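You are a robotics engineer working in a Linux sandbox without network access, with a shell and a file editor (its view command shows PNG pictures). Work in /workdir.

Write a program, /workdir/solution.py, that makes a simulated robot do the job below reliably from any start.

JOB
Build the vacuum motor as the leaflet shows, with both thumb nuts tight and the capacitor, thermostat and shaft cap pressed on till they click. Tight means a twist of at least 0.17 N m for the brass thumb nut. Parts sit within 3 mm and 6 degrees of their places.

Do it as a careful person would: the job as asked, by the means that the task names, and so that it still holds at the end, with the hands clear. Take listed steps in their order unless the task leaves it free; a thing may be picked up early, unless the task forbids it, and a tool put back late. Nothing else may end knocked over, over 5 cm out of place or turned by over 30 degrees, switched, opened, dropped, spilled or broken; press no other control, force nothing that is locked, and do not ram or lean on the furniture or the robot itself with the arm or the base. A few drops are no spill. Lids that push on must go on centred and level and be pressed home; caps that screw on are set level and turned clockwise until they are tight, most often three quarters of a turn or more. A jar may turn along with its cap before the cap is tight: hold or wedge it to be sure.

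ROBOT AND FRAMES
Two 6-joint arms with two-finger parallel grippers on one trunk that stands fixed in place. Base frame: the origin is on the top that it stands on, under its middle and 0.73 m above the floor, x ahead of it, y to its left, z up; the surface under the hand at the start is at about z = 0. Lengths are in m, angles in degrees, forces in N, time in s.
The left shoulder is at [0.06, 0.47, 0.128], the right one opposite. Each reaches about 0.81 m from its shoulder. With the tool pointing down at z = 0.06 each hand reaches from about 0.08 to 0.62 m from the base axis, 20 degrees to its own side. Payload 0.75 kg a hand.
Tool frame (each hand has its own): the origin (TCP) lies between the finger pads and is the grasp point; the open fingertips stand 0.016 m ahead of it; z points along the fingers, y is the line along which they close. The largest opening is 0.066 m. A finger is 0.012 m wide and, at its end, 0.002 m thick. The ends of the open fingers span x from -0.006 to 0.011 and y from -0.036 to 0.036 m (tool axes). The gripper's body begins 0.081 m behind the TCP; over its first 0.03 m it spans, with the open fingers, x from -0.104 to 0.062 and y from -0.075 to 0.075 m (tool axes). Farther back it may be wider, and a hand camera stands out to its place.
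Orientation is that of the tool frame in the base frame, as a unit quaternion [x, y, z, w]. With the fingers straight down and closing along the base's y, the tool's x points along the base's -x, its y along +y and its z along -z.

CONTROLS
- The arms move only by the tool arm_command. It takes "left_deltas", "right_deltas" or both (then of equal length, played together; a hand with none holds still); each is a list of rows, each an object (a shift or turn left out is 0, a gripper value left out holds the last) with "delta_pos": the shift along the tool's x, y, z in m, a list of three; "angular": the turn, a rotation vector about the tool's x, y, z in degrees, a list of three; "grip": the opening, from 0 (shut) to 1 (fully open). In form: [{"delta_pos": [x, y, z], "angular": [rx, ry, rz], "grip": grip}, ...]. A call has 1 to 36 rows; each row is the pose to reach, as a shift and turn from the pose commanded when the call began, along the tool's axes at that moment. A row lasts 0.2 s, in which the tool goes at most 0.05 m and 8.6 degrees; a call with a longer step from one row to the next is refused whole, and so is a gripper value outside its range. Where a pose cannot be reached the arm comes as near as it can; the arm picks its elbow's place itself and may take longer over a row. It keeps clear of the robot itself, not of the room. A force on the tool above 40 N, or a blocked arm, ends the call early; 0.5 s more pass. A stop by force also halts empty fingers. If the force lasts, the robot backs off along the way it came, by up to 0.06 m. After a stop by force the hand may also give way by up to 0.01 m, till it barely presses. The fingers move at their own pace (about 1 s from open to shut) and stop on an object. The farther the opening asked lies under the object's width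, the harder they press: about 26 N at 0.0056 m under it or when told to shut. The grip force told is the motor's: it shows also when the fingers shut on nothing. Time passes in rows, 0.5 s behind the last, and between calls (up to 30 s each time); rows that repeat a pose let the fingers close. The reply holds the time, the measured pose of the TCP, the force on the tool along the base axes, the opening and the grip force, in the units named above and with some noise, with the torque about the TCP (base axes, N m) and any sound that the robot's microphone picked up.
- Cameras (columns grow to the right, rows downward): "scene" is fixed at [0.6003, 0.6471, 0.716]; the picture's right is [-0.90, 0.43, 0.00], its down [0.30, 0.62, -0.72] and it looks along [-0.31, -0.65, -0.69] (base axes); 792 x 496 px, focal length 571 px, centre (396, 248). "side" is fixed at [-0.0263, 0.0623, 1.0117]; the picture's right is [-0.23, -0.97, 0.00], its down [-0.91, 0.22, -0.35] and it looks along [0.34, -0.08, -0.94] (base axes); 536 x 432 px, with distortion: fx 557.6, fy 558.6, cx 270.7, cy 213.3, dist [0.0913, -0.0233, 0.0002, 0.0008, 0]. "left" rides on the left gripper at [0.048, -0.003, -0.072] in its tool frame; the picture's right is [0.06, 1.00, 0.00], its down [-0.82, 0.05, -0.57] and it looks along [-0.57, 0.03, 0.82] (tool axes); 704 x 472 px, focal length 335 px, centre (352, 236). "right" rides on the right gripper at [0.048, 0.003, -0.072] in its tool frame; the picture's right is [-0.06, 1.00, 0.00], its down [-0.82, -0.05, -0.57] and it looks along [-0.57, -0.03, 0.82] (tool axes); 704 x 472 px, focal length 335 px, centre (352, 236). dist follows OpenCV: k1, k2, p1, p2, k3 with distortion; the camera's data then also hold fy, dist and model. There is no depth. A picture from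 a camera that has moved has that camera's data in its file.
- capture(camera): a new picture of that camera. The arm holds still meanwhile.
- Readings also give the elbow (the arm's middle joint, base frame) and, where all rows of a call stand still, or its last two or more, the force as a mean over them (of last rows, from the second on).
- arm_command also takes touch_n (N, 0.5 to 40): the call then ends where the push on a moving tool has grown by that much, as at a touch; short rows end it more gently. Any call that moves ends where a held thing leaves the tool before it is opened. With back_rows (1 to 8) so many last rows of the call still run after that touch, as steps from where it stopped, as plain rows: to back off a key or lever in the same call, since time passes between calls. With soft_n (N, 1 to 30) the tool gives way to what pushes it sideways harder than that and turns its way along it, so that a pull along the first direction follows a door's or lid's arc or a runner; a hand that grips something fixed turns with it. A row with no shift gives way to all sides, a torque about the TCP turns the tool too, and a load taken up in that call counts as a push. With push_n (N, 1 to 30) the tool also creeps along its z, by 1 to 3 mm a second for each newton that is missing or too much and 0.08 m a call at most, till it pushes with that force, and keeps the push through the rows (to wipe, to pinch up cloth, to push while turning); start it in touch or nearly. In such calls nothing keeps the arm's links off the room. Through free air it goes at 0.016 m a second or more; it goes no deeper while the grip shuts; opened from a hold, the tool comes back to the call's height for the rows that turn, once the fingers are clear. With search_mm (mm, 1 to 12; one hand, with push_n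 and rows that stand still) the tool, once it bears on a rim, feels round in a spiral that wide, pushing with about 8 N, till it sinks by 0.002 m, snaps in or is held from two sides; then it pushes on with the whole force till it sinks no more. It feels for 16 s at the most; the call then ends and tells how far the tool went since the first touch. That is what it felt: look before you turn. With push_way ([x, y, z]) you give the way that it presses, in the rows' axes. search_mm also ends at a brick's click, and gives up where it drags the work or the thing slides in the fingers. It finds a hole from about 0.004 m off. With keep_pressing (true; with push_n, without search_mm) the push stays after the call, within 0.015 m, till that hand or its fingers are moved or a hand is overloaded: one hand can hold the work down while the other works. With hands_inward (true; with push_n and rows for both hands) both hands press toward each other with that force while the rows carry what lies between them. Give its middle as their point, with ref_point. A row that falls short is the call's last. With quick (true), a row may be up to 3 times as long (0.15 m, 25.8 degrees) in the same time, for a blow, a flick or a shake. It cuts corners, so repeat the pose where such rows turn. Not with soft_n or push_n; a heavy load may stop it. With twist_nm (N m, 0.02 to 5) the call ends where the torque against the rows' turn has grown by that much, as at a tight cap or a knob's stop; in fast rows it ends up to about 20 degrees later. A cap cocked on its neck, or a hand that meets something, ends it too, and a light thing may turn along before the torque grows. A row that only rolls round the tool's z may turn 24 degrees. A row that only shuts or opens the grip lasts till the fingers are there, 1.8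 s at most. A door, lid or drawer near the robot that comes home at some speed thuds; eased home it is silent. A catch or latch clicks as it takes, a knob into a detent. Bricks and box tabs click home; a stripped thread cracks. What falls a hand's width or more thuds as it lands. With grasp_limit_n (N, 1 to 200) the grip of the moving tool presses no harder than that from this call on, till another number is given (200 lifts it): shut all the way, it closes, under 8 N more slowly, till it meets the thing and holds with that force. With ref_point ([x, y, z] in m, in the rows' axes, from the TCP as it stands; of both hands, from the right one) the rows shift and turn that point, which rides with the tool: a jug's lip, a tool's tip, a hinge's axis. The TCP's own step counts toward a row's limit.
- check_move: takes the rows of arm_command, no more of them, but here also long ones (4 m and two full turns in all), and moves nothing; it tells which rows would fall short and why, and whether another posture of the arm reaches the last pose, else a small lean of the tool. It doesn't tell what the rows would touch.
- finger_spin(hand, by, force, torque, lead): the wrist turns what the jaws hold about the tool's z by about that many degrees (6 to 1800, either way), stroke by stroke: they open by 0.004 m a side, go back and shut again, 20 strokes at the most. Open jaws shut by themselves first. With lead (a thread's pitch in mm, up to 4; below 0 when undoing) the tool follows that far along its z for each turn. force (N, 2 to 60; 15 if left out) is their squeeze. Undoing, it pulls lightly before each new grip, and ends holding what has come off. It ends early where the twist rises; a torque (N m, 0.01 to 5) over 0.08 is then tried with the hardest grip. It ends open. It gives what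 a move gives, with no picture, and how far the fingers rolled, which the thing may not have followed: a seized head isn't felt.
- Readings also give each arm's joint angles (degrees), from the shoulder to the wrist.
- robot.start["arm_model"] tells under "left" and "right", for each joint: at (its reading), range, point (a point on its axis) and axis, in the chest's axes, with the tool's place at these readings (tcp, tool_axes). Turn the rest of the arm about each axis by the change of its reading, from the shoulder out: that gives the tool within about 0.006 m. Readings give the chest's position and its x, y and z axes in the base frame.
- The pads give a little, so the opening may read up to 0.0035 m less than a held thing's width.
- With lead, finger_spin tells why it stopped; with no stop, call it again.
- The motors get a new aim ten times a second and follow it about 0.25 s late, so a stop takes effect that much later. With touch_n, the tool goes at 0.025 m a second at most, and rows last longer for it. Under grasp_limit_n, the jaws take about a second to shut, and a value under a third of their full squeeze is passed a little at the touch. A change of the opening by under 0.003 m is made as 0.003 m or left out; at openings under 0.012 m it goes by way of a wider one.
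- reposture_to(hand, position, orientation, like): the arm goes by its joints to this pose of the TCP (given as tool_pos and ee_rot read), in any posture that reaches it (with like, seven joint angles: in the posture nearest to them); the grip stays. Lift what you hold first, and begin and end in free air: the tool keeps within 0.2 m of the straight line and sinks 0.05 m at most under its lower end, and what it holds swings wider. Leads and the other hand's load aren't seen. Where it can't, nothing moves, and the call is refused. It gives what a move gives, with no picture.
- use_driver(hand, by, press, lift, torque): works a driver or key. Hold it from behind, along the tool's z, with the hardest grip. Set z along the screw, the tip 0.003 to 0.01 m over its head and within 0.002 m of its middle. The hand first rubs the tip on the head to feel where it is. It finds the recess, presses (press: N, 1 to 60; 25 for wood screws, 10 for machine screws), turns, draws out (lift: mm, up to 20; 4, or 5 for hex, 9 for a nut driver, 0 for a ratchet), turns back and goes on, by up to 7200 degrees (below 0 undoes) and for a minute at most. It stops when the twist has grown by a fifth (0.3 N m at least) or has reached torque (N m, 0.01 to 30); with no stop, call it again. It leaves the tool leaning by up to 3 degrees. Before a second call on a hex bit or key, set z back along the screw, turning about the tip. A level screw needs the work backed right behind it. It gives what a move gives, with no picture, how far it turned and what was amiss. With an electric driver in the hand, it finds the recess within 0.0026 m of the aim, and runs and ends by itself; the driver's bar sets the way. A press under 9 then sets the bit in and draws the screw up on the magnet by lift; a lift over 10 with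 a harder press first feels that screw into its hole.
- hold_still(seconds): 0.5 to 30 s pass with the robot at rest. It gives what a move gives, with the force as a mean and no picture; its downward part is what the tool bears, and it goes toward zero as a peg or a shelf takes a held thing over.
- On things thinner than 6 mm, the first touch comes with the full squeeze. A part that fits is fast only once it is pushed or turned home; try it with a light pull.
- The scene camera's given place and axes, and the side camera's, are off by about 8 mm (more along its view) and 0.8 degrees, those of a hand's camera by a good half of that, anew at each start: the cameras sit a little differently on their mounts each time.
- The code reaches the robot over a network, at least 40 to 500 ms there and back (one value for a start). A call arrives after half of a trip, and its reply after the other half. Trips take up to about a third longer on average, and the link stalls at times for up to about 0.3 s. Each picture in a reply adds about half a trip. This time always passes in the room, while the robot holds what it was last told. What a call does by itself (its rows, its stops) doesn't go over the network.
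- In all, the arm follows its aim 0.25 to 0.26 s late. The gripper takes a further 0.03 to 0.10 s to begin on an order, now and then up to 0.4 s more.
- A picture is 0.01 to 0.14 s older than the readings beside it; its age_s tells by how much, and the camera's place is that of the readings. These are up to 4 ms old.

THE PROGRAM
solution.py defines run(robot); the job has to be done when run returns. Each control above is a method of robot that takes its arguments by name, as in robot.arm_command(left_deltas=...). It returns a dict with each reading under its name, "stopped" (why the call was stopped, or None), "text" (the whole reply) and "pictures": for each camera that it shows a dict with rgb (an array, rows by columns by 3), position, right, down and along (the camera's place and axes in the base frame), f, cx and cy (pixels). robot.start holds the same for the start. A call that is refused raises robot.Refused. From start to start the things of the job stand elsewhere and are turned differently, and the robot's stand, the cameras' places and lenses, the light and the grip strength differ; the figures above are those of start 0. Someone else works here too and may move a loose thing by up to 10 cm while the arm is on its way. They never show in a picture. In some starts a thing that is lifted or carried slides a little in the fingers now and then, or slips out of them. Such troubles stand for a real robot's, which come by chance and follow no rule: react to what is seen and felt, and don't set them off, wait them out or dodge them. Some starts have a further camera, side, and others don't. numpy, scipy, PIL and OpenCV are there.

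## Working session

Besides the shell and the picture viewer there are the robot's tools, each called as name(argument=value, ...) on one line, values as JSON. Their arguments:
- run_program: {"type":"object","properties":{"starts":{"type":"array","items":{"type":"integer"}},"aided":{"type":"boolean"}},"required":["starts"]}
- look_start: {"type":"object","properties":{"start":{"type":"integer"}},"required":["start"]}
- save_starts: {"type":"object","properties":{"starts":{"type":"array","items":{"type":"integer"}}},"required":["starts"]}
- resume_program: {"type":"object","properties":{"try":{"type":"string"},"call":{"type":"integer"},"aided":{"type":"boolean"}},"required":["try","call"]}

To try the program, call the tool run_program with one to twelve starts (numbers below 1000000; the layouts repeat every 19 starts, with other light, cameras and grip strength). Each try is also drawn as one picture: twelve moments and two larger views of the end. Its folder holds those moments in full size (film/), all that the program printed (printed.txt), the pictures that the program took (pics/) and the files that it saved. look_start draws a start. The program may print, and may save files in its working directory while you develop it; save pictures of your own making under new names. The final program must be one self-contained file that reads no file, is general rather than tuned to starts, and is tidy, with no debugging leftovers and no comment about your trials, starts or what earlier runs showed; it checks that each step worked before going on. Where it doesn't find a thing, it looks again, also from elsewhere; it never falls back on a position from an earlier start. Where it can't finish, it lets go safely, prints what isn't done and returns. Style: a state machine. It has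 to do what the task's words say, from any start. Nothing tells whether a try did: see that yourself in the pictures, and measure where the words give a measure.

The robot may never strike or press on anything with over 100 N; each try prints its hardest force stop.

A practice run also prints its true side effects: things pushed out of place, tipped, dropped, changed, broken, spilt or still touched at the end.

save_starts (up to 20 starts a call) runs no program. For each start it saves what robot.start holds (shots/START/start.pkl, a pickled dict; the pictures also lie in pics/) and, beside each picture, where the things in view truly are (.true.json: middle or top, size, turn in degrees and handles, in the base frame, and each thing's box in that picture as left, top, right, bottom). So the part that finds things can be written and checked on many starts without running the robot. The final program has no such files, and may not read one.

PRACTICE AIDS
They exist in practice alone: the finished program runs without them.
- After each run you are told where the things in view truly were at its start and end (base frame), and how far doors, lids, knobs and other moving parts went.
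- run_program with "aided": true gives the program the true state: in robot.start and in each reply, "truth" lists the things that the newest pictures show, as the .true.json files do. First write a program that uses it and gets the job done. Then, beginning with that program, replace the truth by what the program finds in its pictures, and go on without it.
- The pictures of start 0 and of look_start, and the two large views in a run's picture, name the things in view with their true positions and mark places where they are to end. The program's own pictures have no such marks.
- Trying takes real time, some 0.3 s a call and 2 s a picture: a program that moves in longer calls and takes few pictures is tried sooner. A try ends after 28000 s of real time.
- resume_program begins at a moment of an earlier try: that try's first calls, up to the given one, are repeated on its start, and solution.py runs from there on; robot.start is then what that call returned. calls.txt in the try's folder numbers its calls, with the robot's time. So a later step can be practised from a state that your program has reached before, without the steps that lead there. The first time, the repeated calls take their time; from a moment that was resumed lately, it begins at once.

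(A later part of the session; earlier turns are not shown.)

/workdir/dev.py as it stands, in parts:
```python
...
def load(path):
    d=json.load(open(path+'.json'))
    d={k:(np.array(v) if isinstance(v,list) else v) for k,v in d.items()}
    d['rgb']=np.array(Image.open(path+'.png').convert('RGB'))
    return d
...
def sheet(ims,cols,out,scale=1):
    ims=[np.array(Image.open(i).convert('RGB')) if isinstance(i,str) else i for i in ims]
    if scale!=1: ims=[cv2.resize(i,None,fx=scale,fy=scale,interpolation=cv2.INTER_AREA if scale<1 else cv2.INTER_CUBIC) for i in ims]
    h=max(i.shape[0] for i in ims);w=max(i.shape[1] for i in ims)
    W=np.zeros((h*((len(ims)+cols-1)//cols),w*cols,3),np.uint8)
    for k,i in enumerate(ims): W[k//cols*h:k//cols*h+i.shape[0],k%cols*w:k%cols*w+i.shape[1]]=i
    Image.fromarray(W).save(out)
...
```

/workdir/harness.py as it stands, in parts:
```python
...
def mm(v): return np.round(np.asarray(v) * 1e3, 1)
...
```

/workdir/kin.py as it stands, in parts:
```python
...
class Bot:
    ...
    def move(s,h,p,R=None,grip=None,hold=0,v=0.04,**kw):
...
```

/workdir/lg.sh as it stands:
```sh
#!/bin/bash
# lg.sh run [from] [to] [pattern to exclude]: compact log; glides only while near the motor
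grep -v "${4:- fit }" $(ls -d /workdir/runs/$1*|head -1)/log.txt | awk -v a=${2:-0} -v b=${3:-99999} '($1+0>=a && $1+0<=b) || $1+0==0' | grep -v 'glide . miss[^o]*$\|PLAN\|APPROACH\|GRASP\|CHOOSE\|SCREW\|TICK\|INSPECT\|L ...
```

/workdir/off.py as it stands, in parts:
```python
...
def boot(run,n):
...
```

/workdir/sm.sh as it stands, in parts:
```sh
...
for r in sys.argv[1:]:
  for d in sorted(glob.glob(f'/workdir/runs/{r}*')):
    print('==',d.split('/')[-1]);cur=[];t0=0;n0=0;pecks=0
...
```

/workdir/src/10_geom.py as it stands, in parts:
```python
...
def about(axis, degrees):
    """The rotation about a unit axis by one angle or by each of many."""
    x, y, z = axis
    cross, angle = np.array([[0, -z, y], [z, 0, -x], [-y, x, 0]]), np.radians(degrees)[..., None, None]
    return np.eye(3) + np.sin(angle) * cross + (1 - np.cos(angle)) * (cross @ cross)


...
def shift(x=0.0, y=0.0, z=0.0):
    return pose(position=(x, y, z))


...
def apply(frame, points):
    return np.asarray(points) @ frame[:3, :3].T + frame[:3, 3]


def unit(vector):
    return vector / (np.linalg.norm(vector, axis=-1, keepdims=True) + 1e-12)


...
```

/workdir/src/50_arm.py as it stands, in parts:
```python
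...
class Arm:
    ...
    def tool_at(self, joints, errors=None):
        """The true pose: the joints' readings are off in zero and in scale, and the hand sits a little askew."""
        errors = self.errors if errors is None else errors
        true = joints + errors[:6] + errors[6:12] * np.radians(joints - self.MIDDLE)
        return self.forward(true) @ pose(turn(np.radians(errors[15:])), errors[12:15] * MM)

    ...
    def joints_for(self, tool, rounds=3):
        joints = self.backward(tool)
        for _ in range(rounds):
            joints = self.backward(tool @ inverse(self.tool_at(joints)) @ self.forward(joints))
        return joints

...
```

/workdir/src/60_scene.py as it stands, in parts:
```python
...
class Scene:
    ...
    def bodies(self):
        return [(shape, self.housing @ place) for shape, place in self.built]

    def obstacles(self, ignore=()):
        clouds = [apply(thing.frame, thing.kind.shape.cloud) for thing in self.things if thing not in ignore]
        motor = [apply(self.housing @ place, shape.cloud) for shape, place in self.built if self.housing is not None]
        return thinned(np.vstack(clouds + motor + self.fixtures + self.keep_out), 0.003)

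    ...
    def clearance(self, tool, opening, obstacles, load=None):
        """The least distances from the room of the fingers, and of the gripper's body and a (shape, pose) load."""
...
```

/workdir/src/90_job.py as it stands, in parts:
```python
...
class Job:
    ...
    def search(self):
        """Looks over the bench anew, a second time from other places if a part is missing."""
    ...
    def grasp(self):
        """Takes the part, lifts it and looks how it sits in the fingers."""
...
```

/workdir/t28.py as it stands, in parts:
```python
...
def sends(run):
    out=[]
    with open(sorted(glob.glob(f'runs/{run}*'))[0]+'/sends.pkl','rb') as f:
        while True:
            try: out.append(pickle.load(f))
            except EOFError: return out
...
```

```bash
cd /workdir && cat > t62.py <<'E'
import pickle,sys,numpy as np,glob,re
for d in sorted(glob.glob(f'runs/{sys.argv[1]}*')):
    if not glob.glob(d+'/sends.pkl'): continue
    st={}
    for l in open(d+'/log.txt'):
        m=re.match(r'(\d+) \d+s ([A-Z_]+) ',l)
        if m: st[int(m[1])]=m[2]
    ks=sorted(st);f=open(d+'/sends.pkl','rb');seq=[];last=-9
    print('==',d[5:]);line='';k=0
    while True:
        try: n,name,q0,a0,aims,q,lag,F,M,t,out=pickle.load(f)
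        except EOFError: break
        s=st[max(k for k in ks if k<n)]
        if s in('SCREW',) :
            step=aims[-1][5]-a0[5]
            if step<0:
                if line: line+=' <'
                continue
            tw=M[2]
            if tw>.09 or line:
                if not line: line=f'{n}:'
                line+=f' +{step:.0f}:{tw*100:.0f}/{aims[-1][5]-q[5]:.1f}'
        elif s in('RELEASE','RECOVER') and line:
            k+=1
            if k<=int(sys.argv[2]): print(line[-330:],s[:3])
            line=''
E
python3 t62.py 042_ 3
```

```text
== 042_start19
/0.5 +18:4/0.5 +20:4/0.4 +25:7/0.6 < +109:7/0.6 < +21:9/0.4 +20:3/0.4 +21:6/0.5 +21:3/0.4 +21:1/0.3 +5:4/0.2 < +21:6/0.3 +21:7/0.7 +21:4/0.4 +21:3/0.1 +21:3/0.3 +7:12/1.2 < +18:-1/0.6 +19:2/0.8 +21:59/3.4 < < < < < < < < < < < +1:3/0.3 +2:8/0.4 +4:3/0.1 +5:2/0.5 +6:1/0.2 +8:2/0.3 +9:3/0.2 +11:6/0.4 +12:4/0.1 +13:1/0.3 +15:54/3.4 REL
892: +21:12/1.1 +18:5/0.5 +20:22/1.4 +11:10/0.6 +13:17/1.7 +14:5/0.3 REC
976: +17:25/1.5 +9:11/0.8 +10:20/1.4 +12:11/0.7 +13:15/1.2 REC
== 042_start20
== 042_start21
754: +21:11/0.7 +19:25/1.2 +3:15/0.9 < +10:25/0.9 +9:19/0.8 +10:13/0.7 +12:19/0.8 +13:30/1.6 +5:25/1.3 +7:14/0.5 +8:20/1.1 +10:-2/-0.3 +11:7/0.3 REC
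844: +12:19/1.2 +13:18/1.3 +14:11/0.7 +16:19/1.0 +13:9/0.7 +15:24/1.4 +10:13/0.6 +11:26/1.0 +8:22/1.1 < +10:7/0.1 +11:27/1.4 +8:21/1.0 +9:9/0.7 +11:25/1.6 +9:23/1.4 +10:19/1.1 +12:10/0.5 +13:-1/0.1 REC
942: +15:15/0.8 +16:16/1.1 +15:18/1.0 +14:14/1.2 +15:20/0.7 +13:23/1.0 +11:13/0.7 +12:21/1.1 +5:27/1.6 < +8:14/0.7 +9:15/0.5 +11:24/0.9 +10:14/0.9 +11:8/0.9 +13:27/1.2 +8:11/0.5 +9:19/1.1 +10:-5/-0.5 +12:16/0.7 REC
== 042_start22
901: +21:13/0.7 +17:11/1.0 +8:18/1.0 < +14:16/0.9 +15:23/1.2 +11:33/2.0 REL
1088: +21:11/0.8 +19:15/0.8 +16:25/1.6 +9:33/2.2 REL
== 042_start23
737: +21:11/0.6 +19:12/0.9 +18:25/1.6 +9:12/1.0 +10:17/1.2 +4:19/1.5 < +13:7/0.8 +15:30/1.8 +5:29/2.0 REL
863: +21:12/0.9 +18:15/1.0 +16:32/2.1 REL
== 042_start24
695: +21:10/0.8 +20:18/1.3 +14:22/1.9 +11:8/0.5 +13:18/1.2 +14:5/0.5 REC
779: +16:10/0.5 +17:19/1.4 +13:17/1.0 +14:0/0.0 +16:22/1.2 REC
861: +12:16/0.8 +14:22/1.2 +11:18/1.0 +13:11/0.7 +14:4/0.4 REC
== 042_start26
1026: +21:11/0.5 +10:4/0.5 < +20:3/0.4 +21:6/0.4 +21:2/0.2 +21:3/0.1 +21:4/0.4 +11:6/0.1 < +21:2/0.4 +21:0/0.2 +21:6/0.6 +21:5/0.4 +21:6/0.2 +10:2/0.6 < +21:2/0.6 +21:3/0.2 +21:6/0.0 +21:4/0.3 +21:6/0.5 +13:2/0.3 < +21:3/0.6 +21:6/0.8 +21:15/0.9 +16:15/1.1 +16:22/1.3 +11:10/0.6 +12:18/0.9 < +14:4/0.6 +15:3/0.4 +17:13/0.8 REC
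1140: +19:24/1.5 +10:5/0.5 +11:21/1.2 +12:5/0.4 +14:17/0.9 +15:-3/-0.0 REC
== 042_start27
911: +7:11/0.4 < +19:3/0.5 +20:2/0.4 +21:2/0.5 +21:4/0.5 +21:5/0.5 +10:6/0.6 < +21:4/0.2 +21:5/0.1 +21:3/0.1 +21:5/-0.0 +21:3/0.3 +7:2/0.3 < +21:5/0.7 +21:4/0.3 +21:2/0.2 +21:4/0.3 +21:3/0.3 +7:5/0.3 < +21:8/0.2 +21:4/0.3 +21:8/0.5 +21:20/1.2 +12:13/1.0 +14:24/1.4 +2:27/1.4 < +8:14/0.8 +10:18/1.4 +11:33/2.3 REL
1165: +21:10/0.8 +7:9/0.6 < +20:20/1.2 +13:21/1.6 +12:33/2.0 REL
== 042_start29
801: +20:17/1.3 +15:21/1.5 +12:1/0.7 +8:20/1.3 < +12:26/1.7 +9:13/1.2 +10:2/0.4 +11:29/2.2 +6:28/1.9 REL
== 042_start32
6/0.3 +21:6/0.3 +21:4/0.2 +21:6/0.3 +7:5/0.4 < +21:2/0.2 +21:6/0.3 +21:7/0.2 +21:3/0.1 +21:7/0.2 +7:3/0.5 < +21:6/0.4 +21:2/0.2 +21:8/0.4 +21:4/0.3 +21:6/0.4 +13:7/0.4 < +21:5/0.7 +21:17/1.1 +15:18/0.9 +14:6/0.3 +15:23/1.6 +10:19/1.3 +11:9/1.0 +11:7/0.4 < +14:10/0.9 +16:24/1.4 +9:26/1.6 +8:11/1.0 +9:20/1.2 +11:-3/-0.0 +12:11/0.4 REC
924: +14:13/0.7 +15:26/1.3 +8:5/0.4 +10:9/0.9 REC
1006: +11:33/1.8 REL
== 042_start35
0.4 +19:8/0.4 < +21:4/0.2 +21:6/0.6 +21:5/0.3 +21:8/0.5 +1:5/0.6 < +21:5/0.5 +21:0/0.6 +21:2/0.6 +21:1/0.5 < +21:0/0.3 +21:0/0.6 +21:1/0.6 +21:4/0.4 < +21:2/0.4 +21:5/0.7 +21:5/0.5 +19:11/1.0 < +19:7/0.9 +21:26/1.3 +8:23/1.5 +10:24/1.0 +10:2/0.4 +11:17/1.2 +4:26/1.7 < +8:9/0.4 +10:22/1.0 +11:21/1.7 +12:6/1.0 +13:-2/0.4 +15:5/0.6 REC
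1032: +16:10/0.9 +18:18/1.5 +14:7/0.6 +15:22/1.7 +11:9/0.8 +11:18/1.2 < +14:14/1.1 +15:24/1.4 +10:8/0.8 +11:-5/0.1 REC
1121: +12:19/1.1 +14:17/0.8 +15:12/1.1 +16:14/1.3 +17:7/0.5 +5:10/1.0 < +20:16/0.8 +15:-9/-0.3 REC
== 042_start36
.2 < +21:4/0.2 +21:-2/0.6 +21:3/0.3 +10:6/0.3 < +21:1/0.5 +21:2/0.5 +21:3/0.5 +10:5/0.5 < +21:2/0.6 +21:6/0.7 +21:9/0.2 +10:7/0.4 < +21:-1/0.3 +21:5/0.4 +21:3/0.5 +10:7/0.4 < +21:2/0.3 +21:3/0.3 +21:2/0.3 +4:9/0.1 < +21:25/1.6 +9:3/0.5 +11:8/0.4 +12:8/0.7 +13:9/0.7 +1:4/0.5 < +16:15/0.9 +16:14/0.8 +17:20/1.6 +13:22/1.5 +5:12/0.8 REC
1060: +14:23/1.2 +11:9/0.7 +12:8/0.5 +13:23/1.0 +11:14/0.4 +1:13/0.3 < +14:12/0.7 +15:23/1.5 +11:11/0.5 +12:10/0.6 +14:26/1.5 +8:4/0.6 +3:14/0.5 < +11:19/1.2 +12:18/0.9 +13:-8/-0.2 REC
:5/0.3 +17:25/1.5 +9:5/0.7 +11:15/0.7 +12:28/1.6 +3:21/1.0 < +8:14/1.2 +10:10/0.3 +11:26/1.3 +10:10/0.8 +11:12/0.6 +12:22/1.6 +2:17/1.2 < +12:19/0.6 +13:20/1.1 +13:20/1.1 +13:10/0.2 +13:22/1.3 < +11:14/1.0 +12:10/0.8 +14:16/0.9 +15:12/0.5 +12:17/1.3 < +14:17/0.7 +15:11/0.7 +17:19/1.3 +13:20/1.0 +13:7/-0.0 < +15:5/-0.0 +16:12/0.5 REC
```

View /workdir/runs/042_start24/dbg/0686_left.jpg

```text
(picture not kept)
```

```bash
cd /workdir && ./sm.sh 042_start22 042_start23 042_start27 042_start36 | cut -c1-260; grep -h gripped runs/042_*/log.txt | python3 -c "
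import sys,re,numpy as np
a=np.array([[float(x) for x in re.search(r'\[(.*)\]',l)[1].split()] for l in sys.stdin]);print(len(a),a.mean(0),a.std(0),np.percentile(a,[2,98],axis=0))"
```

```text
== 042_start22
0-108 208s thermosta: l-45 l10* I L p12 p17 + +
108-158 91s capacitor: l50 l10* slid I L p12 p17 + +
158-194 66s bearing: l40* I ssL + +
194-318 236s steel spa: l30* I [213! motor is not where it was] l45* I ssswsswL - +
318-421 203s steel spa: l30* I [336!part is not in the fingers] [341!part is not in the fingers] slid l-40* I sL + +
421-454 64s field coi: l5* I L + +
454-501 88s armature: l40* I I sL - - +
501-545 70s brush pla: l10* I I s I L + +
545-580 62s brush: l5* I sLsw + +
580-627 92s brush: r10 l10* I L + +
627-701 132s nylon spa: l40* [633 None ['the left forearm leant on something, up to 6 N']] [634 None ['the left forearm leant on something, up to 31 N', 'ha] [635 stopped in row 10 (left hand): the arm was blocked (forearm ] [635!the arm was stopped] [636 None
701-731 50s nylon spa: r20* [702 None ['hardest press of base, trunk or arm so far: 41 N', 's] [703 None ['hardest press of base, trunk or arm so far: 41 N', 's] [705 None ['hardest press of base, trunk or arm so far: 41 N', 's] [707 None ['hardest press of ba
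731-767 64s end brack: r40* [732 None ['hardest press of base, trunk or arm so far: 41 N', 's] [733 None ['hardest press of base, trunk or arm so far: 41 N', 's] [735 None ['hardest press of base, trunk or arm so far: 41 N', 's] [737 None ['hardest press of ba
767-912 251s thumb nut: r10 [768 None ['hardest press of base, trunk or arm so far: 41 N', 's] [769 None ['hardest press of base, trunk or arm so far: 41 N', 's] [771 None ['hardest press of base, trunk or arm so far: 41 N', 's] [773 None ['hardest press of ba
912-1096 320s thumb nut: r140 [913 None ['hardest press of base, trunk or arm so far: 41 N', 's] [914 None ['hardest press of base, trunk or arm so far: 41 N', 's] [915 None ['hardest press of base, trunk or arm so far: 41 N', 's] [917 None ['hardest press of 
1096-1134 61s bearing: l20* [1097 None ['hardest press of base, trunk or arm so far: 41 N', 's] [1098 None ['hardest press of base, trunk or arm so far: 41 N', 's] [1099 None ['hardest press of base, trunk or arm so far: 41 N', 's] [1100 None ['hardest press o
1134-1164 53s fan: r45* [1135 None ['hardest press of base, trunk or arm so far: 41 N', 's] [1136 None ['hardest press of base, trunk or arm so far: 41 N', 's] [1138 None ['hardest press of base, trunk or arm so far: 41 N', 's] [1140 None ['hardest press of ba
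1164-1195 60s shaft cap: r30* [1165 None ['hardest press of base, trunk or arm so far: 41 N', 's] [1166 None ['hardest press of base, trunk or arm so far: 41 N', 's] [1167 None ['hardest press of base, trunk or arm so far: 41 N', 's] [1169 None ['hardest press
1195-1197 9s : [1196 None ['hardest press of base, trunk or arm so far: 41 N', 's] [1197 None ['hardest press of base, trunk or arm so far: 41 N', 's]
== 042_start23
0-105 221s thermosta: l40 r10* I L p12 p17 + +
105-164 127s capacitor: l-100 l50 r10* I L p12 p17 p22 + +
164-193 61s bearing: r30* slid I L + +
193-230 73s steel spa: r30* I L + -
230-266 71s steel spa: r45* I L + -
266-298 64s field coi: l30* I L - +
298-338 81s armature: r50* r-50* I I L + +
338-402 118s brush pla: l10 r10* I I I L + +
402-430 57s brush: r10* I L + +
430-493 117s brush: r10* [435!e part is not where it was] r30* [472 None ['the right forearm leant on something, up to 7 N']] [473 None ['the right forearm leant on something, up to 16 N']] [474 None ['the right forearm leant on something, up to 16 N']] I L + 
493-527 65s nylon spa: r10* I sL + +
527-557 56s nylon spa: r10* I L + +
557-592 68s end brack: r10* I I L + +
592-751 281s thumb nut: r5* I L C C C C C C C C C C + +
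751-870 216s thumb nut: r5* I sL C C C C C C C + +
870-905 61s bearing: r10* I I L + +
905-935 56s fan: r10* I sL + +
935-964 54s shaft cap: r5* I L p12 + +
964-966 9s : 
== 042_start27
0-112 218s thermosta: l60 slid l10* I sL p12 p17 + +
112-170 121s capacitor: l110 l50 l10* I L p12 p17 + +
170-349 325s bearing: r-40* I ssswssswsswssswssswsw [275!the part does not go in] r40* I slid wwL + +
349-386 68s steel spa: l30* I L - +
386-421 60s steel spa: r40* I L + -
421-454 60s field coi: l10* I L + +
454-530 136s armature: l-80 l40* slid I I wL - - +
530-573 66s brush pla: l20* I I s I L + +
573-602 50s brush: r10* I L + -
602-635 54s brush: r10* I Lsw + +
635-665 55s nylon spa: r20* I L + +
665-696 51s nylon spa: r10* I L + +
696-734 83s end brack: r10* v I I L + +
734-964 369s thumb nut: l5* slid I L C C [773! motor is not where it was] C C C C C C C + -
964-1175 334s thumb nut: r5* I sL C C C [1013!is no room to turn the nut] C C C C C - +
1175-1209 66s bearing: l50* I I L - +
1209-1239 58s fan: r20* I L + +
1239-1271 59s shaft cap: r10* I L p12 p17 + +
1271-1273 9s : 
== 042_start36
0-110 209s thermosta: l50 l10* I sL p12 p17 + +
110-166 115s capacitor: l-90 l-50 l10* slid I L p12 p17 p22 + +
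166-279 198s bearing: l-40* [180 stopped in row 1 (left hand): the held thing left the tool; ] [180!the part slipped] r-40* I ssswsswssL + +
279-380 200s steel spa: l30* I [299! motor is not where it was] l-40* I L - +
380-416 68s steel spa: l40* I L - +
416-448 58s field coi: l10* I L + +
448-492 84s armature: l40* I I L - - +
492-536 69s brush pla: l20* I slid wws I I L + +
536-565 51s brush: r10* I slid wwL + +
565-595 52s brush: r10* I L + +
595-625 59s nylon spa: r10* I sL + +
625-655 48s nylon spa: r10* I L + +
655-750 175s end brack: l20* [666 stopped in row 6 (left hand): the held thing left the tool; ] [666!the part slipped] r20* v v v slid I I L + +
750-1522 1246s thumb nut: r10* I sL C C C C C C C C C C C C [979!is no room to turn the nut] C [1077!is not between the fingers] C C C C [1234!is not between the fingers] C [1326 stopped in row 3 (right hand): the held thing left the tool;] [1326!the part slip
242 [ 0.08264463 -0.03347107 -0.13347107] [0.8799115  0.86750065 1.19968812] [[-1.518 -2.054 -2.29 ]
 [ 2.218  1.618  2.472]]
```

```bash
cd /workdir && grep -h "leant\|blocked\|struck\|pressed" runs/042_*/log.txt | grep -v "so far: .. N', 's" | cut -c1-260 | head -20; for s in 19 20 21 22 23 24 26 27 29 32 35 36; do echo $s $(grep -c "leant" runs/042_start$s/log.txt) $(grep "leant\|blocked" runs/042_start$s/log.txt | cut -d' ' -f1 | tr '\n' ' '); done; grep -m2 -A1 "^635 " runs/042_start22/log.txt | cut -c1-700; grep  "^152 " runs/042_start20/log.txt | cut -c1-700; grep  "^200 " runs/042_start32/log.txt | cut -c1-700
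```

```text
633 1194s   ! arm_command None ['the left forearm leant on something, up to 6 N']
634 1196s   ! arm_command None ['the left forearm leant on something, up to 31 N', 'hardest press of base, trunk or arm so far: 31 N']
472 957s   ! arm_command None ['the right forearm leant on something, up to 7 N']
473 959s   ! arm_command None ['the right forearm leant on something, up to 16 N']
474 960s   ! arm_command None ['the right forearm leant on something, up to 16 N']
19 0
20 0
21 0
22 3 633 634 635
23 3 472 473 474
24 0
26 0
27 0
29 0
32 0
35 0
36 0
635 1198s   ! arm_command stopped in row 10 (left hand): the arm was blocked (forearm on something outside); the commanded pose is now the measured one ['the left forearm leant on something, up to 41 N', 'hardest press of base, trunk or arm so far: 41 N', 'stops so far: 1', 'stopped in row 10 (left hand): the arm was blocked (forearm on something outside); the commanded pose is now the measured one']
635 1198s   TROUBLE the arm was stopped
635 1198s RECOVER nylon spacer cpu182 10:51 186MB
152 302s   ! arm_command None ["left hand out of reach, approached as far as the arm can: row 14 (row 14: the arm would meet the robot's body; short by 0.008 m and 0.0 degrees)"]
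152 302s   TROUBLE the arm was stopped
152 302s RECOVER capacitor cpu105 10:37 201MB
200 450s   ! arm_command None ["left hand out of reach, approached as far as the arm can: row 11 (row 11: the arm would meet the robot's body; short by 0.003 m and 0.0 degrees)"]
200 450s   TROUBLE the arm was stopped
200 450s RECOVER steel spacer cpu98 10:39 183MB
```

```bash
cd /workdir && cat > t63.py <<'E'
from off import *
import pickle
def sends(d):
    f=open(d+'/sends.pkl','rb');o={}
    while True:
        try: r=pickle.load(f);o[r[0]]=r
        except EOFError: return o
def snap_before(run,n):
    d=sorted(glob.glob(f'runs/{run}*'))[0]
    return max(k for k in (int(f.split('/')[-1][:-4]) for f in glob.glob(d+'/snap/*.pkl')) if k<n)
if __name__=='__main__':
  for run,n in (('042_start22',634),('042_start23',473),('042_start20',152),('042_start32',200)):
    m,job,d=boot(run,snap_before(run,n));S=sends(d)
    a=job.move.arm;q=S[n][5] if n in S else a.joints_for(m.shift(z=job.move.source.rise)@job.move.start@job.move.grasp.frame)
    t=a.tool_at(q);elbow=a.shoulder+a.lengths[0]*(m.about(m.Z,q[0])@m.about(m.Y,q[1]+a.bend))[:,2];wrist=t[:3,3]-a.lengths[2]*t[:3,2]
    print(run,n,a.name,'q',q,'tool',m.mm(t[:3,3]),'z',t[:3,2],'elbow',m.mm(elbow),'wrist',m.mm(wrist),'housing',m.mm(job.scene.housing[:3,3]),'lean',job.move.grasp.lean,a.lengths)
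    motor=np.vstack([m.apply(f,s.cloud) for s,f in job.scene.bodies()])
    for name,(p,r) in dict(fore=(elbow,wrist),hand=(wrist,t[:3,3])).items():
        u=m.unit(r-p);s=np.clip((motor-p)@u,0,np.linalg.norm(r-p));dd=np.linalg.norm(motor-p-s[:,None]*u,axis=1);k=dd.argmin();print('  ',name,m.mm(dd[k]),'at',m.mm(s[k]),m.mm(motor[k]))
    print('   clearance',m.mm(job.scene.clearance(t,.03,job.scene.obstacles([job.thing]))))
E
python3 t63.py; ls runs/042_start22/film
```

```text
042_start22 634 left q [-57.1  57.8  35.6  -3.1  43.4   2.3] tool [ 446.1 -139.6   74.2] z [ 0.4 -0.6 -0.7] elbow [215.1 230.2 237.6] wrist [376.  -21.3 219. ] housing [318.2 100.7  12. ] lean 40 [0.3 0.3 0.2]
   fore 26.5 at 166.5 [314.5  98.2 204. ]
   hand 110.4 at 0.0 [320.3  60.4 170. ]
   clearance [40. 40.]
042_start23 473 right q [ 56.5  47.9  55.8 -30.6  61.3  65.3] tool [472.5  -7.7  44.8] z [ 0.5  0.  -0.9] elbow [ 205.  -251.1  285. ] wrist [369.2 -10.9 215.8] housing [319.3 -72.4  12. ] lean 30 [0.3 0.3 0.2]
   fore 29.2 at 229.2 [322.8 -69.5 204. ]
   hand 65.0 at 71.7 [371.  -59.7 132.2]
   clearance [15.6 13.7]
00_0s.png
01_49s.png
02_135s.png
03_195s.png
04_313s.png
05_509s.png
06_787s.png
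07_1025s.png
08_1263s.png
09_1478s.png
10_1821s.png
11_2180s.pngTraceback (most recent call last):
  File "/workdir/t63.py", line 14, in <module>
    a=job.move.arm;q=S[n][5] if n in S else a.joints_for(m.shift(z=job.move.source.rise)@job.move.start@job.move.grasp.frame)
      ^^^^^^^^^^^^
AttributeError: 'NoneType' object has no attribute 'arm'
```

```bash
cd /workdir && W=200 ./lg.sh 042_start20 105 160 | head -30;  W=200 ./lg.sh 042_start32 192 202; W=200 ./lg.sh 042_start35 108 290 | grep -v "off \|CHECK\|WATCH"| head -40; python3 - <<'E'
import json,pickle
s=pickle.load(open('/workdir/shots/0/start.pkl','rb')) if __import__('os').path.exists('/workdir/shots/0/start.pkl') else None
print(s['arm_model']['left'] if s else None)
E
```

```text
0 0s SURVEY thermostat cpu2 10:28 66MB
111 208s seen capacitor q1.54 lead 0.36 n2 at [169.2 358.2 17.7] moved [-0.4 -1.2 -0.8] 1deg tilt 90 mark 0.06
111 208s TROUBLE no grasp was found
111 208s RECOVER capacitor cpu70 10:36 165MB
114 218s SEARCH capacitor cpu70 10:36 165MB
144 251s STUDY capacitor cpu98 10:37 186MB
148 284s seen capacitor q1.55 lead 0.37 n2 at [169.6 358.3 18.2] moved [0.6 -1.3 0.] 2deg tilt 90 mark 0.06
148 284s move left lean -140 (0, 19, 0, 20) cost 10.7 [208. 120. 18.2]
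152 302s ! arm_command None ["left hand out of reach, approached as far as the arm can: row 14 (row 14: the arm would meet the robot's body; short by 0.008 m and 0.0 degrees)"]
152 302s TROUBLE the arm was stopped
152 302s RECOVER capacitor cpu105 10:37 201MB
156 310s SEARCH capacitor cpu105 10:37 201MB
0 0s SURVEY thermostat cpu2 10:29 66MB
193 432s SHOWS l True 0.88 shown 1.00 [0.1 -0.2 0.4] [0.1 0.4 0.]
194 432s SHOWS r True 0.83 shown 1.00 [-0. -0.7 0.4] [0.3 0.1 -0.]
194 432s move left lean 30 (0, 23, 90, 16) cost 2.5 goal
200 450s ! arm_command None ["left hand out of reach, approached as far as the arm can: row 11 (row 11: the arm would meet the robot's body; short by 0.003 m and 0.0 degrees)"]
200 450s TROUBLE the arm was stopped
200 450s RECOVER steel spacer cpu98 10:39 183MB
0 0s SURVEY thermostat cpu1 10:28 66MB
110 207s SHOWS l True 0.72 shown 1.00 [-0.2 0. -0.1] [0.4 0.3 -0.]
111 207s SHOWS r True 0.55 shown 1.00 [0.3 -0.2 -0.4] [0.1 0.3 -0.]
111 207s STUDY capacitor cpu61 10:35 199MB
118 226s seen capacitor q1.54 lead 0.51 n2 at [220.8 435.1 9.3] moved [2. -0.5 -0.9] 0deg tilt 90 mark 0.07
118 226s TROUBLE no grasp was found
118 226s RECOVER capacitor cpu65 10:35 199MB
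121 236s SEARCH capacitor cpu65 10:35 199MB
151 269s STUDY capacitor cpu89 10:36 182MB
156 308s seen capacitor q0.71 lead 0.51 n2 at [220.1 437.8 8.8] moved [0.6 2. -1.3] 1deg tilt 90 mark 0.08
156 308s TROUBLE no grasp was found
156 308s RECOVER capacitor cpu92 10:37 182MB
160 319s SEARCH capacitor cpu92 10:37 182MB
192 354s move left lean -110 (0, 19, 90, 12.5) cost 2.4 [202. 73.6 22.]
197 390s seen capacitor q1.70 lead 0.27 n0 at [219.8 435.2 9.2] moved [0.6 -0.5 -1.1] 180deg tilt 89 
200 401s seen capacitor q1.70 lead 0.31 n1 at [219.8 435.2 9.2] moved [0.6 -0.5 -1.1] 180deg tilt 89 mark 0.06
200 401s TROUBLE no grasp was found
200 401s RECOVER capacitor cpu131 10:39 199MB
203 410s SEARCH capacitor cpu131 10:39 199MB
235 445s move left lean -130 (0, 19, 90, 12.5) cost 4.2 [202. 73.6 22.]
239 478s TROUBLE the part is not where it was
239 478s RECOVER capacitor cpu162 10:41 211MB
242 483s SEARCH capacitor cpu162 10:41 211MB
272 516s move left lean -90 (0, 19, 90, 12.5) cost 1.5 [202. 73.6 22.]
276 550s seen capacitor q1.73 lead 0.09 n0 at [292.5 497.5 9.] moved [0.3 -0.9 -0.6] 179deg tilt 89 
278 558s seen capacitor q1.73 lead 0.20 n1 at [292.5 497.5 9.] moved [0.3 -0.9 -0.6] 179deg tilt 89 mark 0.02
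281 569s seen capacitor q1.74 lead 0.30 n2 at [292.6 497.6 8.9] moved [0.4 -0.7 -0.6] 179deg tilt 89 mark 0.07
281 569s move left lean 50 (0, 19, 90, 12.5) cost 3.3 [112. 120. 0.]
285 579s seen capacitor q1.60 lead 0.36 n2 at [291.4 497.8 8.2] moved [-1.2 0.2 -0.8] 0deg tilt 89 mark 0.14
290 589s gripped miss [-1. 0.1 0.7] w12.1
{'at': [55.17, 36.61, 0.0, 32.9, -0.02, 111.49, 54.83], 'range': [[-175.0, 175.0], [-104.0, 70.0], [0.0, 0.0], [2.0, 178.0], [-175.0, 175.0], [-105.0, 126.0], [-175.0, 175.0]], 'point': [[0.06, 0.47, -0.048], [0.06, 0.47, 0.0], [0.06, 0.47, 0.0], [0.1895, 0.2839, 0.2053], [0.2965, 0.1301, 0.2753], [0.35, 0.0532, 0.3103], [0.349, 0.0547, 0.2056]], 'axis': [[0.0, 0.0, -1.0], [0.8209, 0.5711, 0.0], [0.0, 0.0, 0.0], [0.8209, 0.5711, 0.0], [-0.535, 0.769, -0.35], [0.8208, 0.5712, 0.0004], [0.0096, -0.0145, 0.9998]], 'slides': [False, False, False, False, False, False, False], 'tcp': [0.3481, 0.0561, 0.1106], 'tool_axes': [[-0.9999, 0.005, 0.0089], [0.0051, 0.9999, 0.0145], [-0.0088, 0.0145, -0.9999]]}
```

View /workdir/runs/042_start20/film.png

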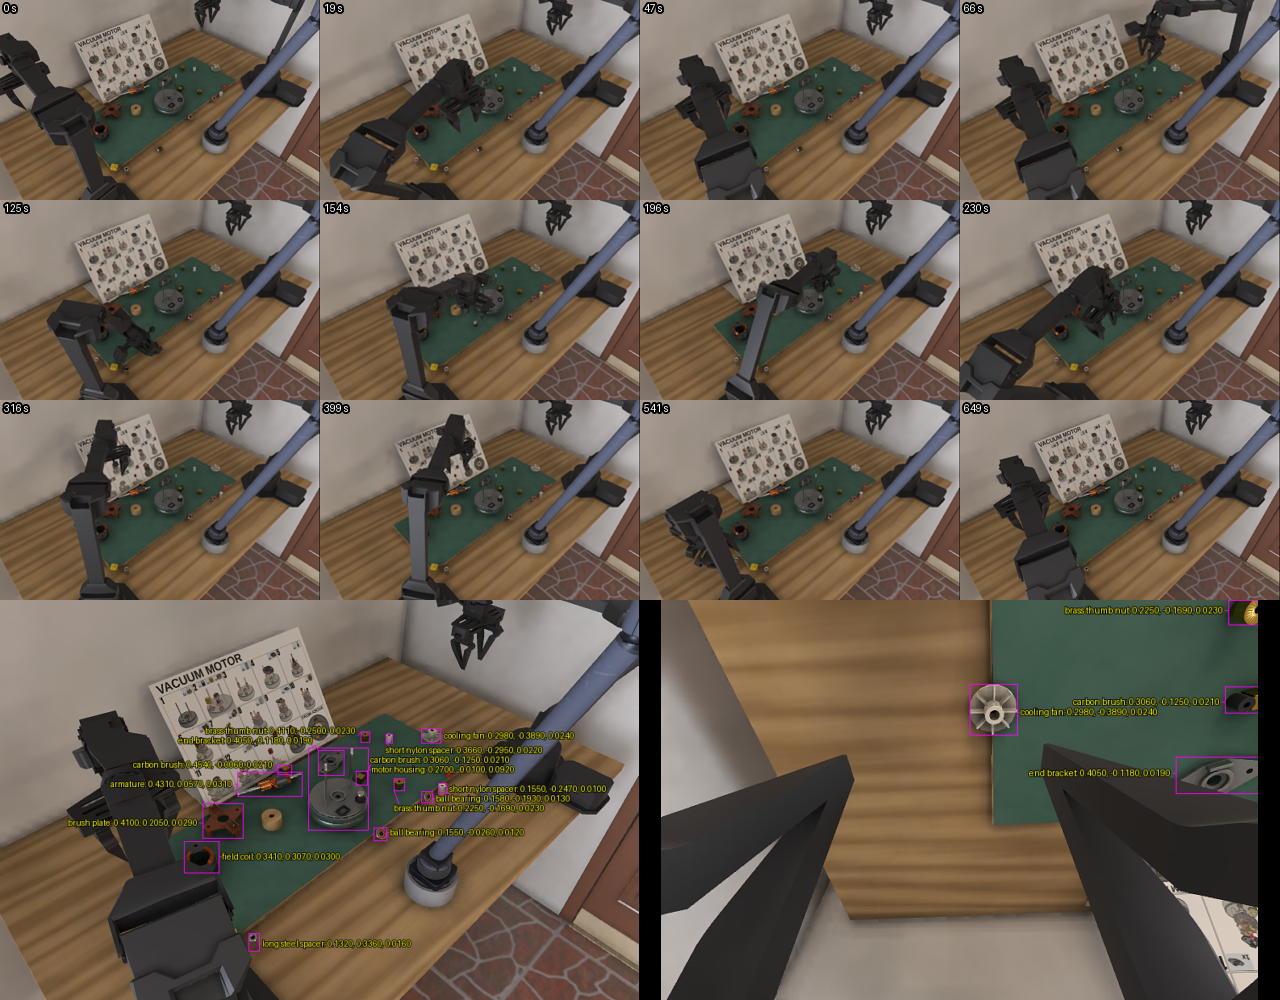

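```bash
cd /workdir && W=150 ./lg.sh 042_start22 205 214 NOTHING | tail -n +2;  W=150 ./lg.sh 042_start29 200 206 NOTHING| tail -n +2;  W=150 ./lg.sh 042_start36 294 300 NOTHING| tail -n +2; W=150 ./lg.sh 042_start29 952 958 NOTHING| tail -n +2;W=150 ./lg.sh 042_start21 590 603 NOTHING| tail -n +2; W=150 ./lg.sh 042_start27 760 774 NOTHING| tail -n +2; cat crop.py
```

```text
206 394s gripped miss [0.2 -0.2 -0.4] w14.7
208 397s fit l n1 0.66 shown 0.66 d [0. -0.3 1.8]
208 397s fit l n1 0.67 shown 0.66 d [0. -0.1 1.8]
208 397s CHECK held [1.3 0.1 -0.5] [0.1 0.1 -0.] w14.7 
208 397s BRING steel spacer cpu71 10:37 162MB
211 411s INSERT steel spacer cpu72 10:37 162MB
213 411s fit l n1 0.66 shown 0.66 d [0. -0. 0.3]
213 411s fit l n1 0.67 shown 0.66 d [0. 0.1 0.4]
213 411s CHECK held [1.4 0.1 -0.6] [0.1 0.2 -0.] w14.7 
213 411s fit l n5 0.29 shown 0.23 d [0.2 -0.5 -0.3]
213 411s fit r n5 0.36 shown 0.30 d [6. 2.4 -1.]
213 411s TROUBLE the motor is not where it was
213 411s RECOVER steel spacer cpu72 10:37 162MB
214 413s off [-0.9 2.4 16.8] [0.2 0.6 -0.] F[-2.6, 3.1, -6.2] w14.7 
200 356s fit l n1 0.66 shown 0.68 d [0.1 -0.2 1.3]
200 356s fit l n1 0.66 shown 0.68 d [0.1 -0.2 1.3]
200 356s CHECK held [-0.2 0.2 -0.6] [0.4 1.2 -0.] w14.7 
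200 356s BRING steel spacer cpu78 10:37 174MB
203 370s INSERT steel spacer cpu79 10:37 174MB
205 370s fit l n1 0.69 shown 0.68 d [0. 0. -0.2]
205 370s fit l n1 0.68 shown 0.68 d [0.1 0. -0.2]
205 370s CHECK held [-0.3 0.2 -0.5] [0.4 1.3 -0.] w14.7 
205 370s fit l n5 0.30 shown 0.26 d [2.8 0.8 1.1]
205 370s fit r n5 0.37 shown 0.44 d [2.5 2. -2.]
205 370s TROUBLE the motor is not where it was
205 370s RECOVER steel spacer cpu80 10:37 174MB
206 372s off [-0.4 0.6 18.] [0.4 0.5 -0.1] F[-2.7, 4.1, -5.9] w14.7 
297 567s INSERT steel spacer cpu119 10:42 158MB
299 567s fit l n1 0.69 shown 0.68 d [0. 0.1 -0.7]
299 567s fit l n1 0.69 shown 0.68 d [0. 0.1 -0.9]
299 567s CHECK held [-0.9 0.2 2.8] [0.1 -0.9 -0.] w14.8 
299 567s fit l n5 0.25 shown 0.34 d [0.4 0.4 0.1]
299 567s fit r n5 0.12 shown 0.34 d [-0.1 -1.1 -0.6]
299 567s TROUBLE the motor is not where it was
299 567s RECOVER steel spacer cpu120 10:42 158MB
300 570s off [-1.8 0.9 18.1] [0.3 -0. -0.3] F[3.3, -4.4, -1.3] w14.8 
952 1622s fit l n1 0.68 shown 0.62 d [0. 0.3 -1.2]
952 1622s fit l n1 0.69 shown 0.62 d [0. 0.4 -1.4]
952 1622s CHECK held [-0.9 -0. 1.8] [0. 1.5 -0.] w20.8 
952 1622s BRING thumb nut cpu257 10:59 177MB
955 1634s INSERT thumb nut cpu257 11:00 177MB
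957 1634s fit l n1 0.64 shown 0.62 d [0. 0. -0.2]
957 1634s fit l n1 0.64 shown 0.61 d [0. 0.1 -0.3]
957 1634s CHECK held [-1. -0. 1.9] [-0.1 1.5 -0.] w20.8 
957 1634s fit l n16 0.18 shown 0.35 d [-0.4 0.3 -0.2]
957 1634s fit r n16 0.18 shown 0.94 d [-2.5 -0.6 1.1]
957 1634s TROUBLE the motor is not where it was
957 1634s RECOVER thumb nut cpu258 11:00 177MB
958 1637s off [0.4 -1. 18.3] [-0.3 -0.5 -0.2] F[0.2, -2.1, -0.1] w20.8 
590 1104s fit l n15 0.60 shown 0.73 d [-0.1 0.1 -0.2]
590 1104s fit l n1 0.00 shown 0.00 d [0. 0. 0.]
591 1107s off [-4.9 -0.1 -13.7] [0.3 6.1 0.3] F[-5.4, 9.0, -4.5] w27.8 
593 1108s fit l n15 0.60 shown 0.78 d [-0. 0.4 -0.3]
593 1108s fit l n1 0.00 shown 0.00 d [0. 0. 0.]
599 1123s stroke sw112 336 tips[-1. 2.8 -1.6] w20.6 tw 8 1 3
599 1123s CENTRE thumb nut cpu180 10:50 170MB
602 1125s fit l n15 0.35 shown 0.72 d [-0.2 0.4 -0.2]
602 1125s TROUBLE the motor is not where it was
602 1125s RECOVER thumb nut cpu180 10:50 170MB
761 1394s fit l n15 0.65 shown 0.69 d [0.1 0.2 -0.5]
761 1394s fit l n1 0.00 shown 0.00 d [0. 0. 0.]
762 1397s off [-6.6 0.9 -11.] [-0. 8.1 -0.7] F[-8.8, 15.1, -5.2] w28.5 
764 1398s fit l n15 0.67 shown 0.73 d [0.2 0.4 -0.4]
764 1398s fit l n1 0.00 shown 0.00 d [0. 0. 0.]
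770 1414s stroke sw118 354 tips[-2.8 8.2 -2.5] w20.7 tw 6 4 2
770 1414s CENTRE thumb nut cpu211 10:54 156MB
773 1416s fit l n15 0.20 shown 0.68 d [-0.7 -0.3 0.1]
773 1416s TROUBLE the motor is not where it was
773 1416s RECOVER thumb nut cpu212 10:54 156MB
# crop.py run x0 y0 x1 y1 scale cols name...   (dbg overlays, coordinates in overlay pixels)
from dev import *
import sys
d=sorted(glob.glob(f'runs/{sys.argv[1]}*'))[0];x0,y0,x1,y1=map(int,sys.argv[2:6]);ims=[]
for n in sys.argv[8:]:
    im=np.ascontiguousarray(np.array(Image.open(glob.glob(f'{d}/dbg/*{n}*.jpg')[0]).convert('RGB'))[y0:y1,x0:x1]);cv2.putText(im,n,(5,25),0,.8,(255,255,0),2);ims.append(im)
sheet(ims,int(sys.argv[7]),'v/a.png',float(sys.argv[6]))
```

```bash
cd /workdir && cat > mont.py <<'E'
# mont.py cols scale run:name ...  -> v/a.png
from dev import *
import sys
ims=[]
for a in sys.argv[3:]:
    r,n=a.split(':');d=sorted(glob.glob(f'runs/{r}*'))[0]
    im=np.ascontiguousarray(np.array(Image.open(glob.glob(f'{d}/dbg/*{n}*.jpg')[0]).convert('RGB')));cv2.putText(im,a,(5,40),0,1.3,(255,255,0),3);ims.append(im)
sheet(ims,int(sys.argv[1]),'v/a.png',float(sys.argv[2]))
E
python3 mont.py 2 0.62 042_start22:0213_l 042_start22:0213_r 042_start29:0205_l 042_start29:0205_r 042_start36:0299_l 042_start36:0299_r
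```

```text
(no output)
```

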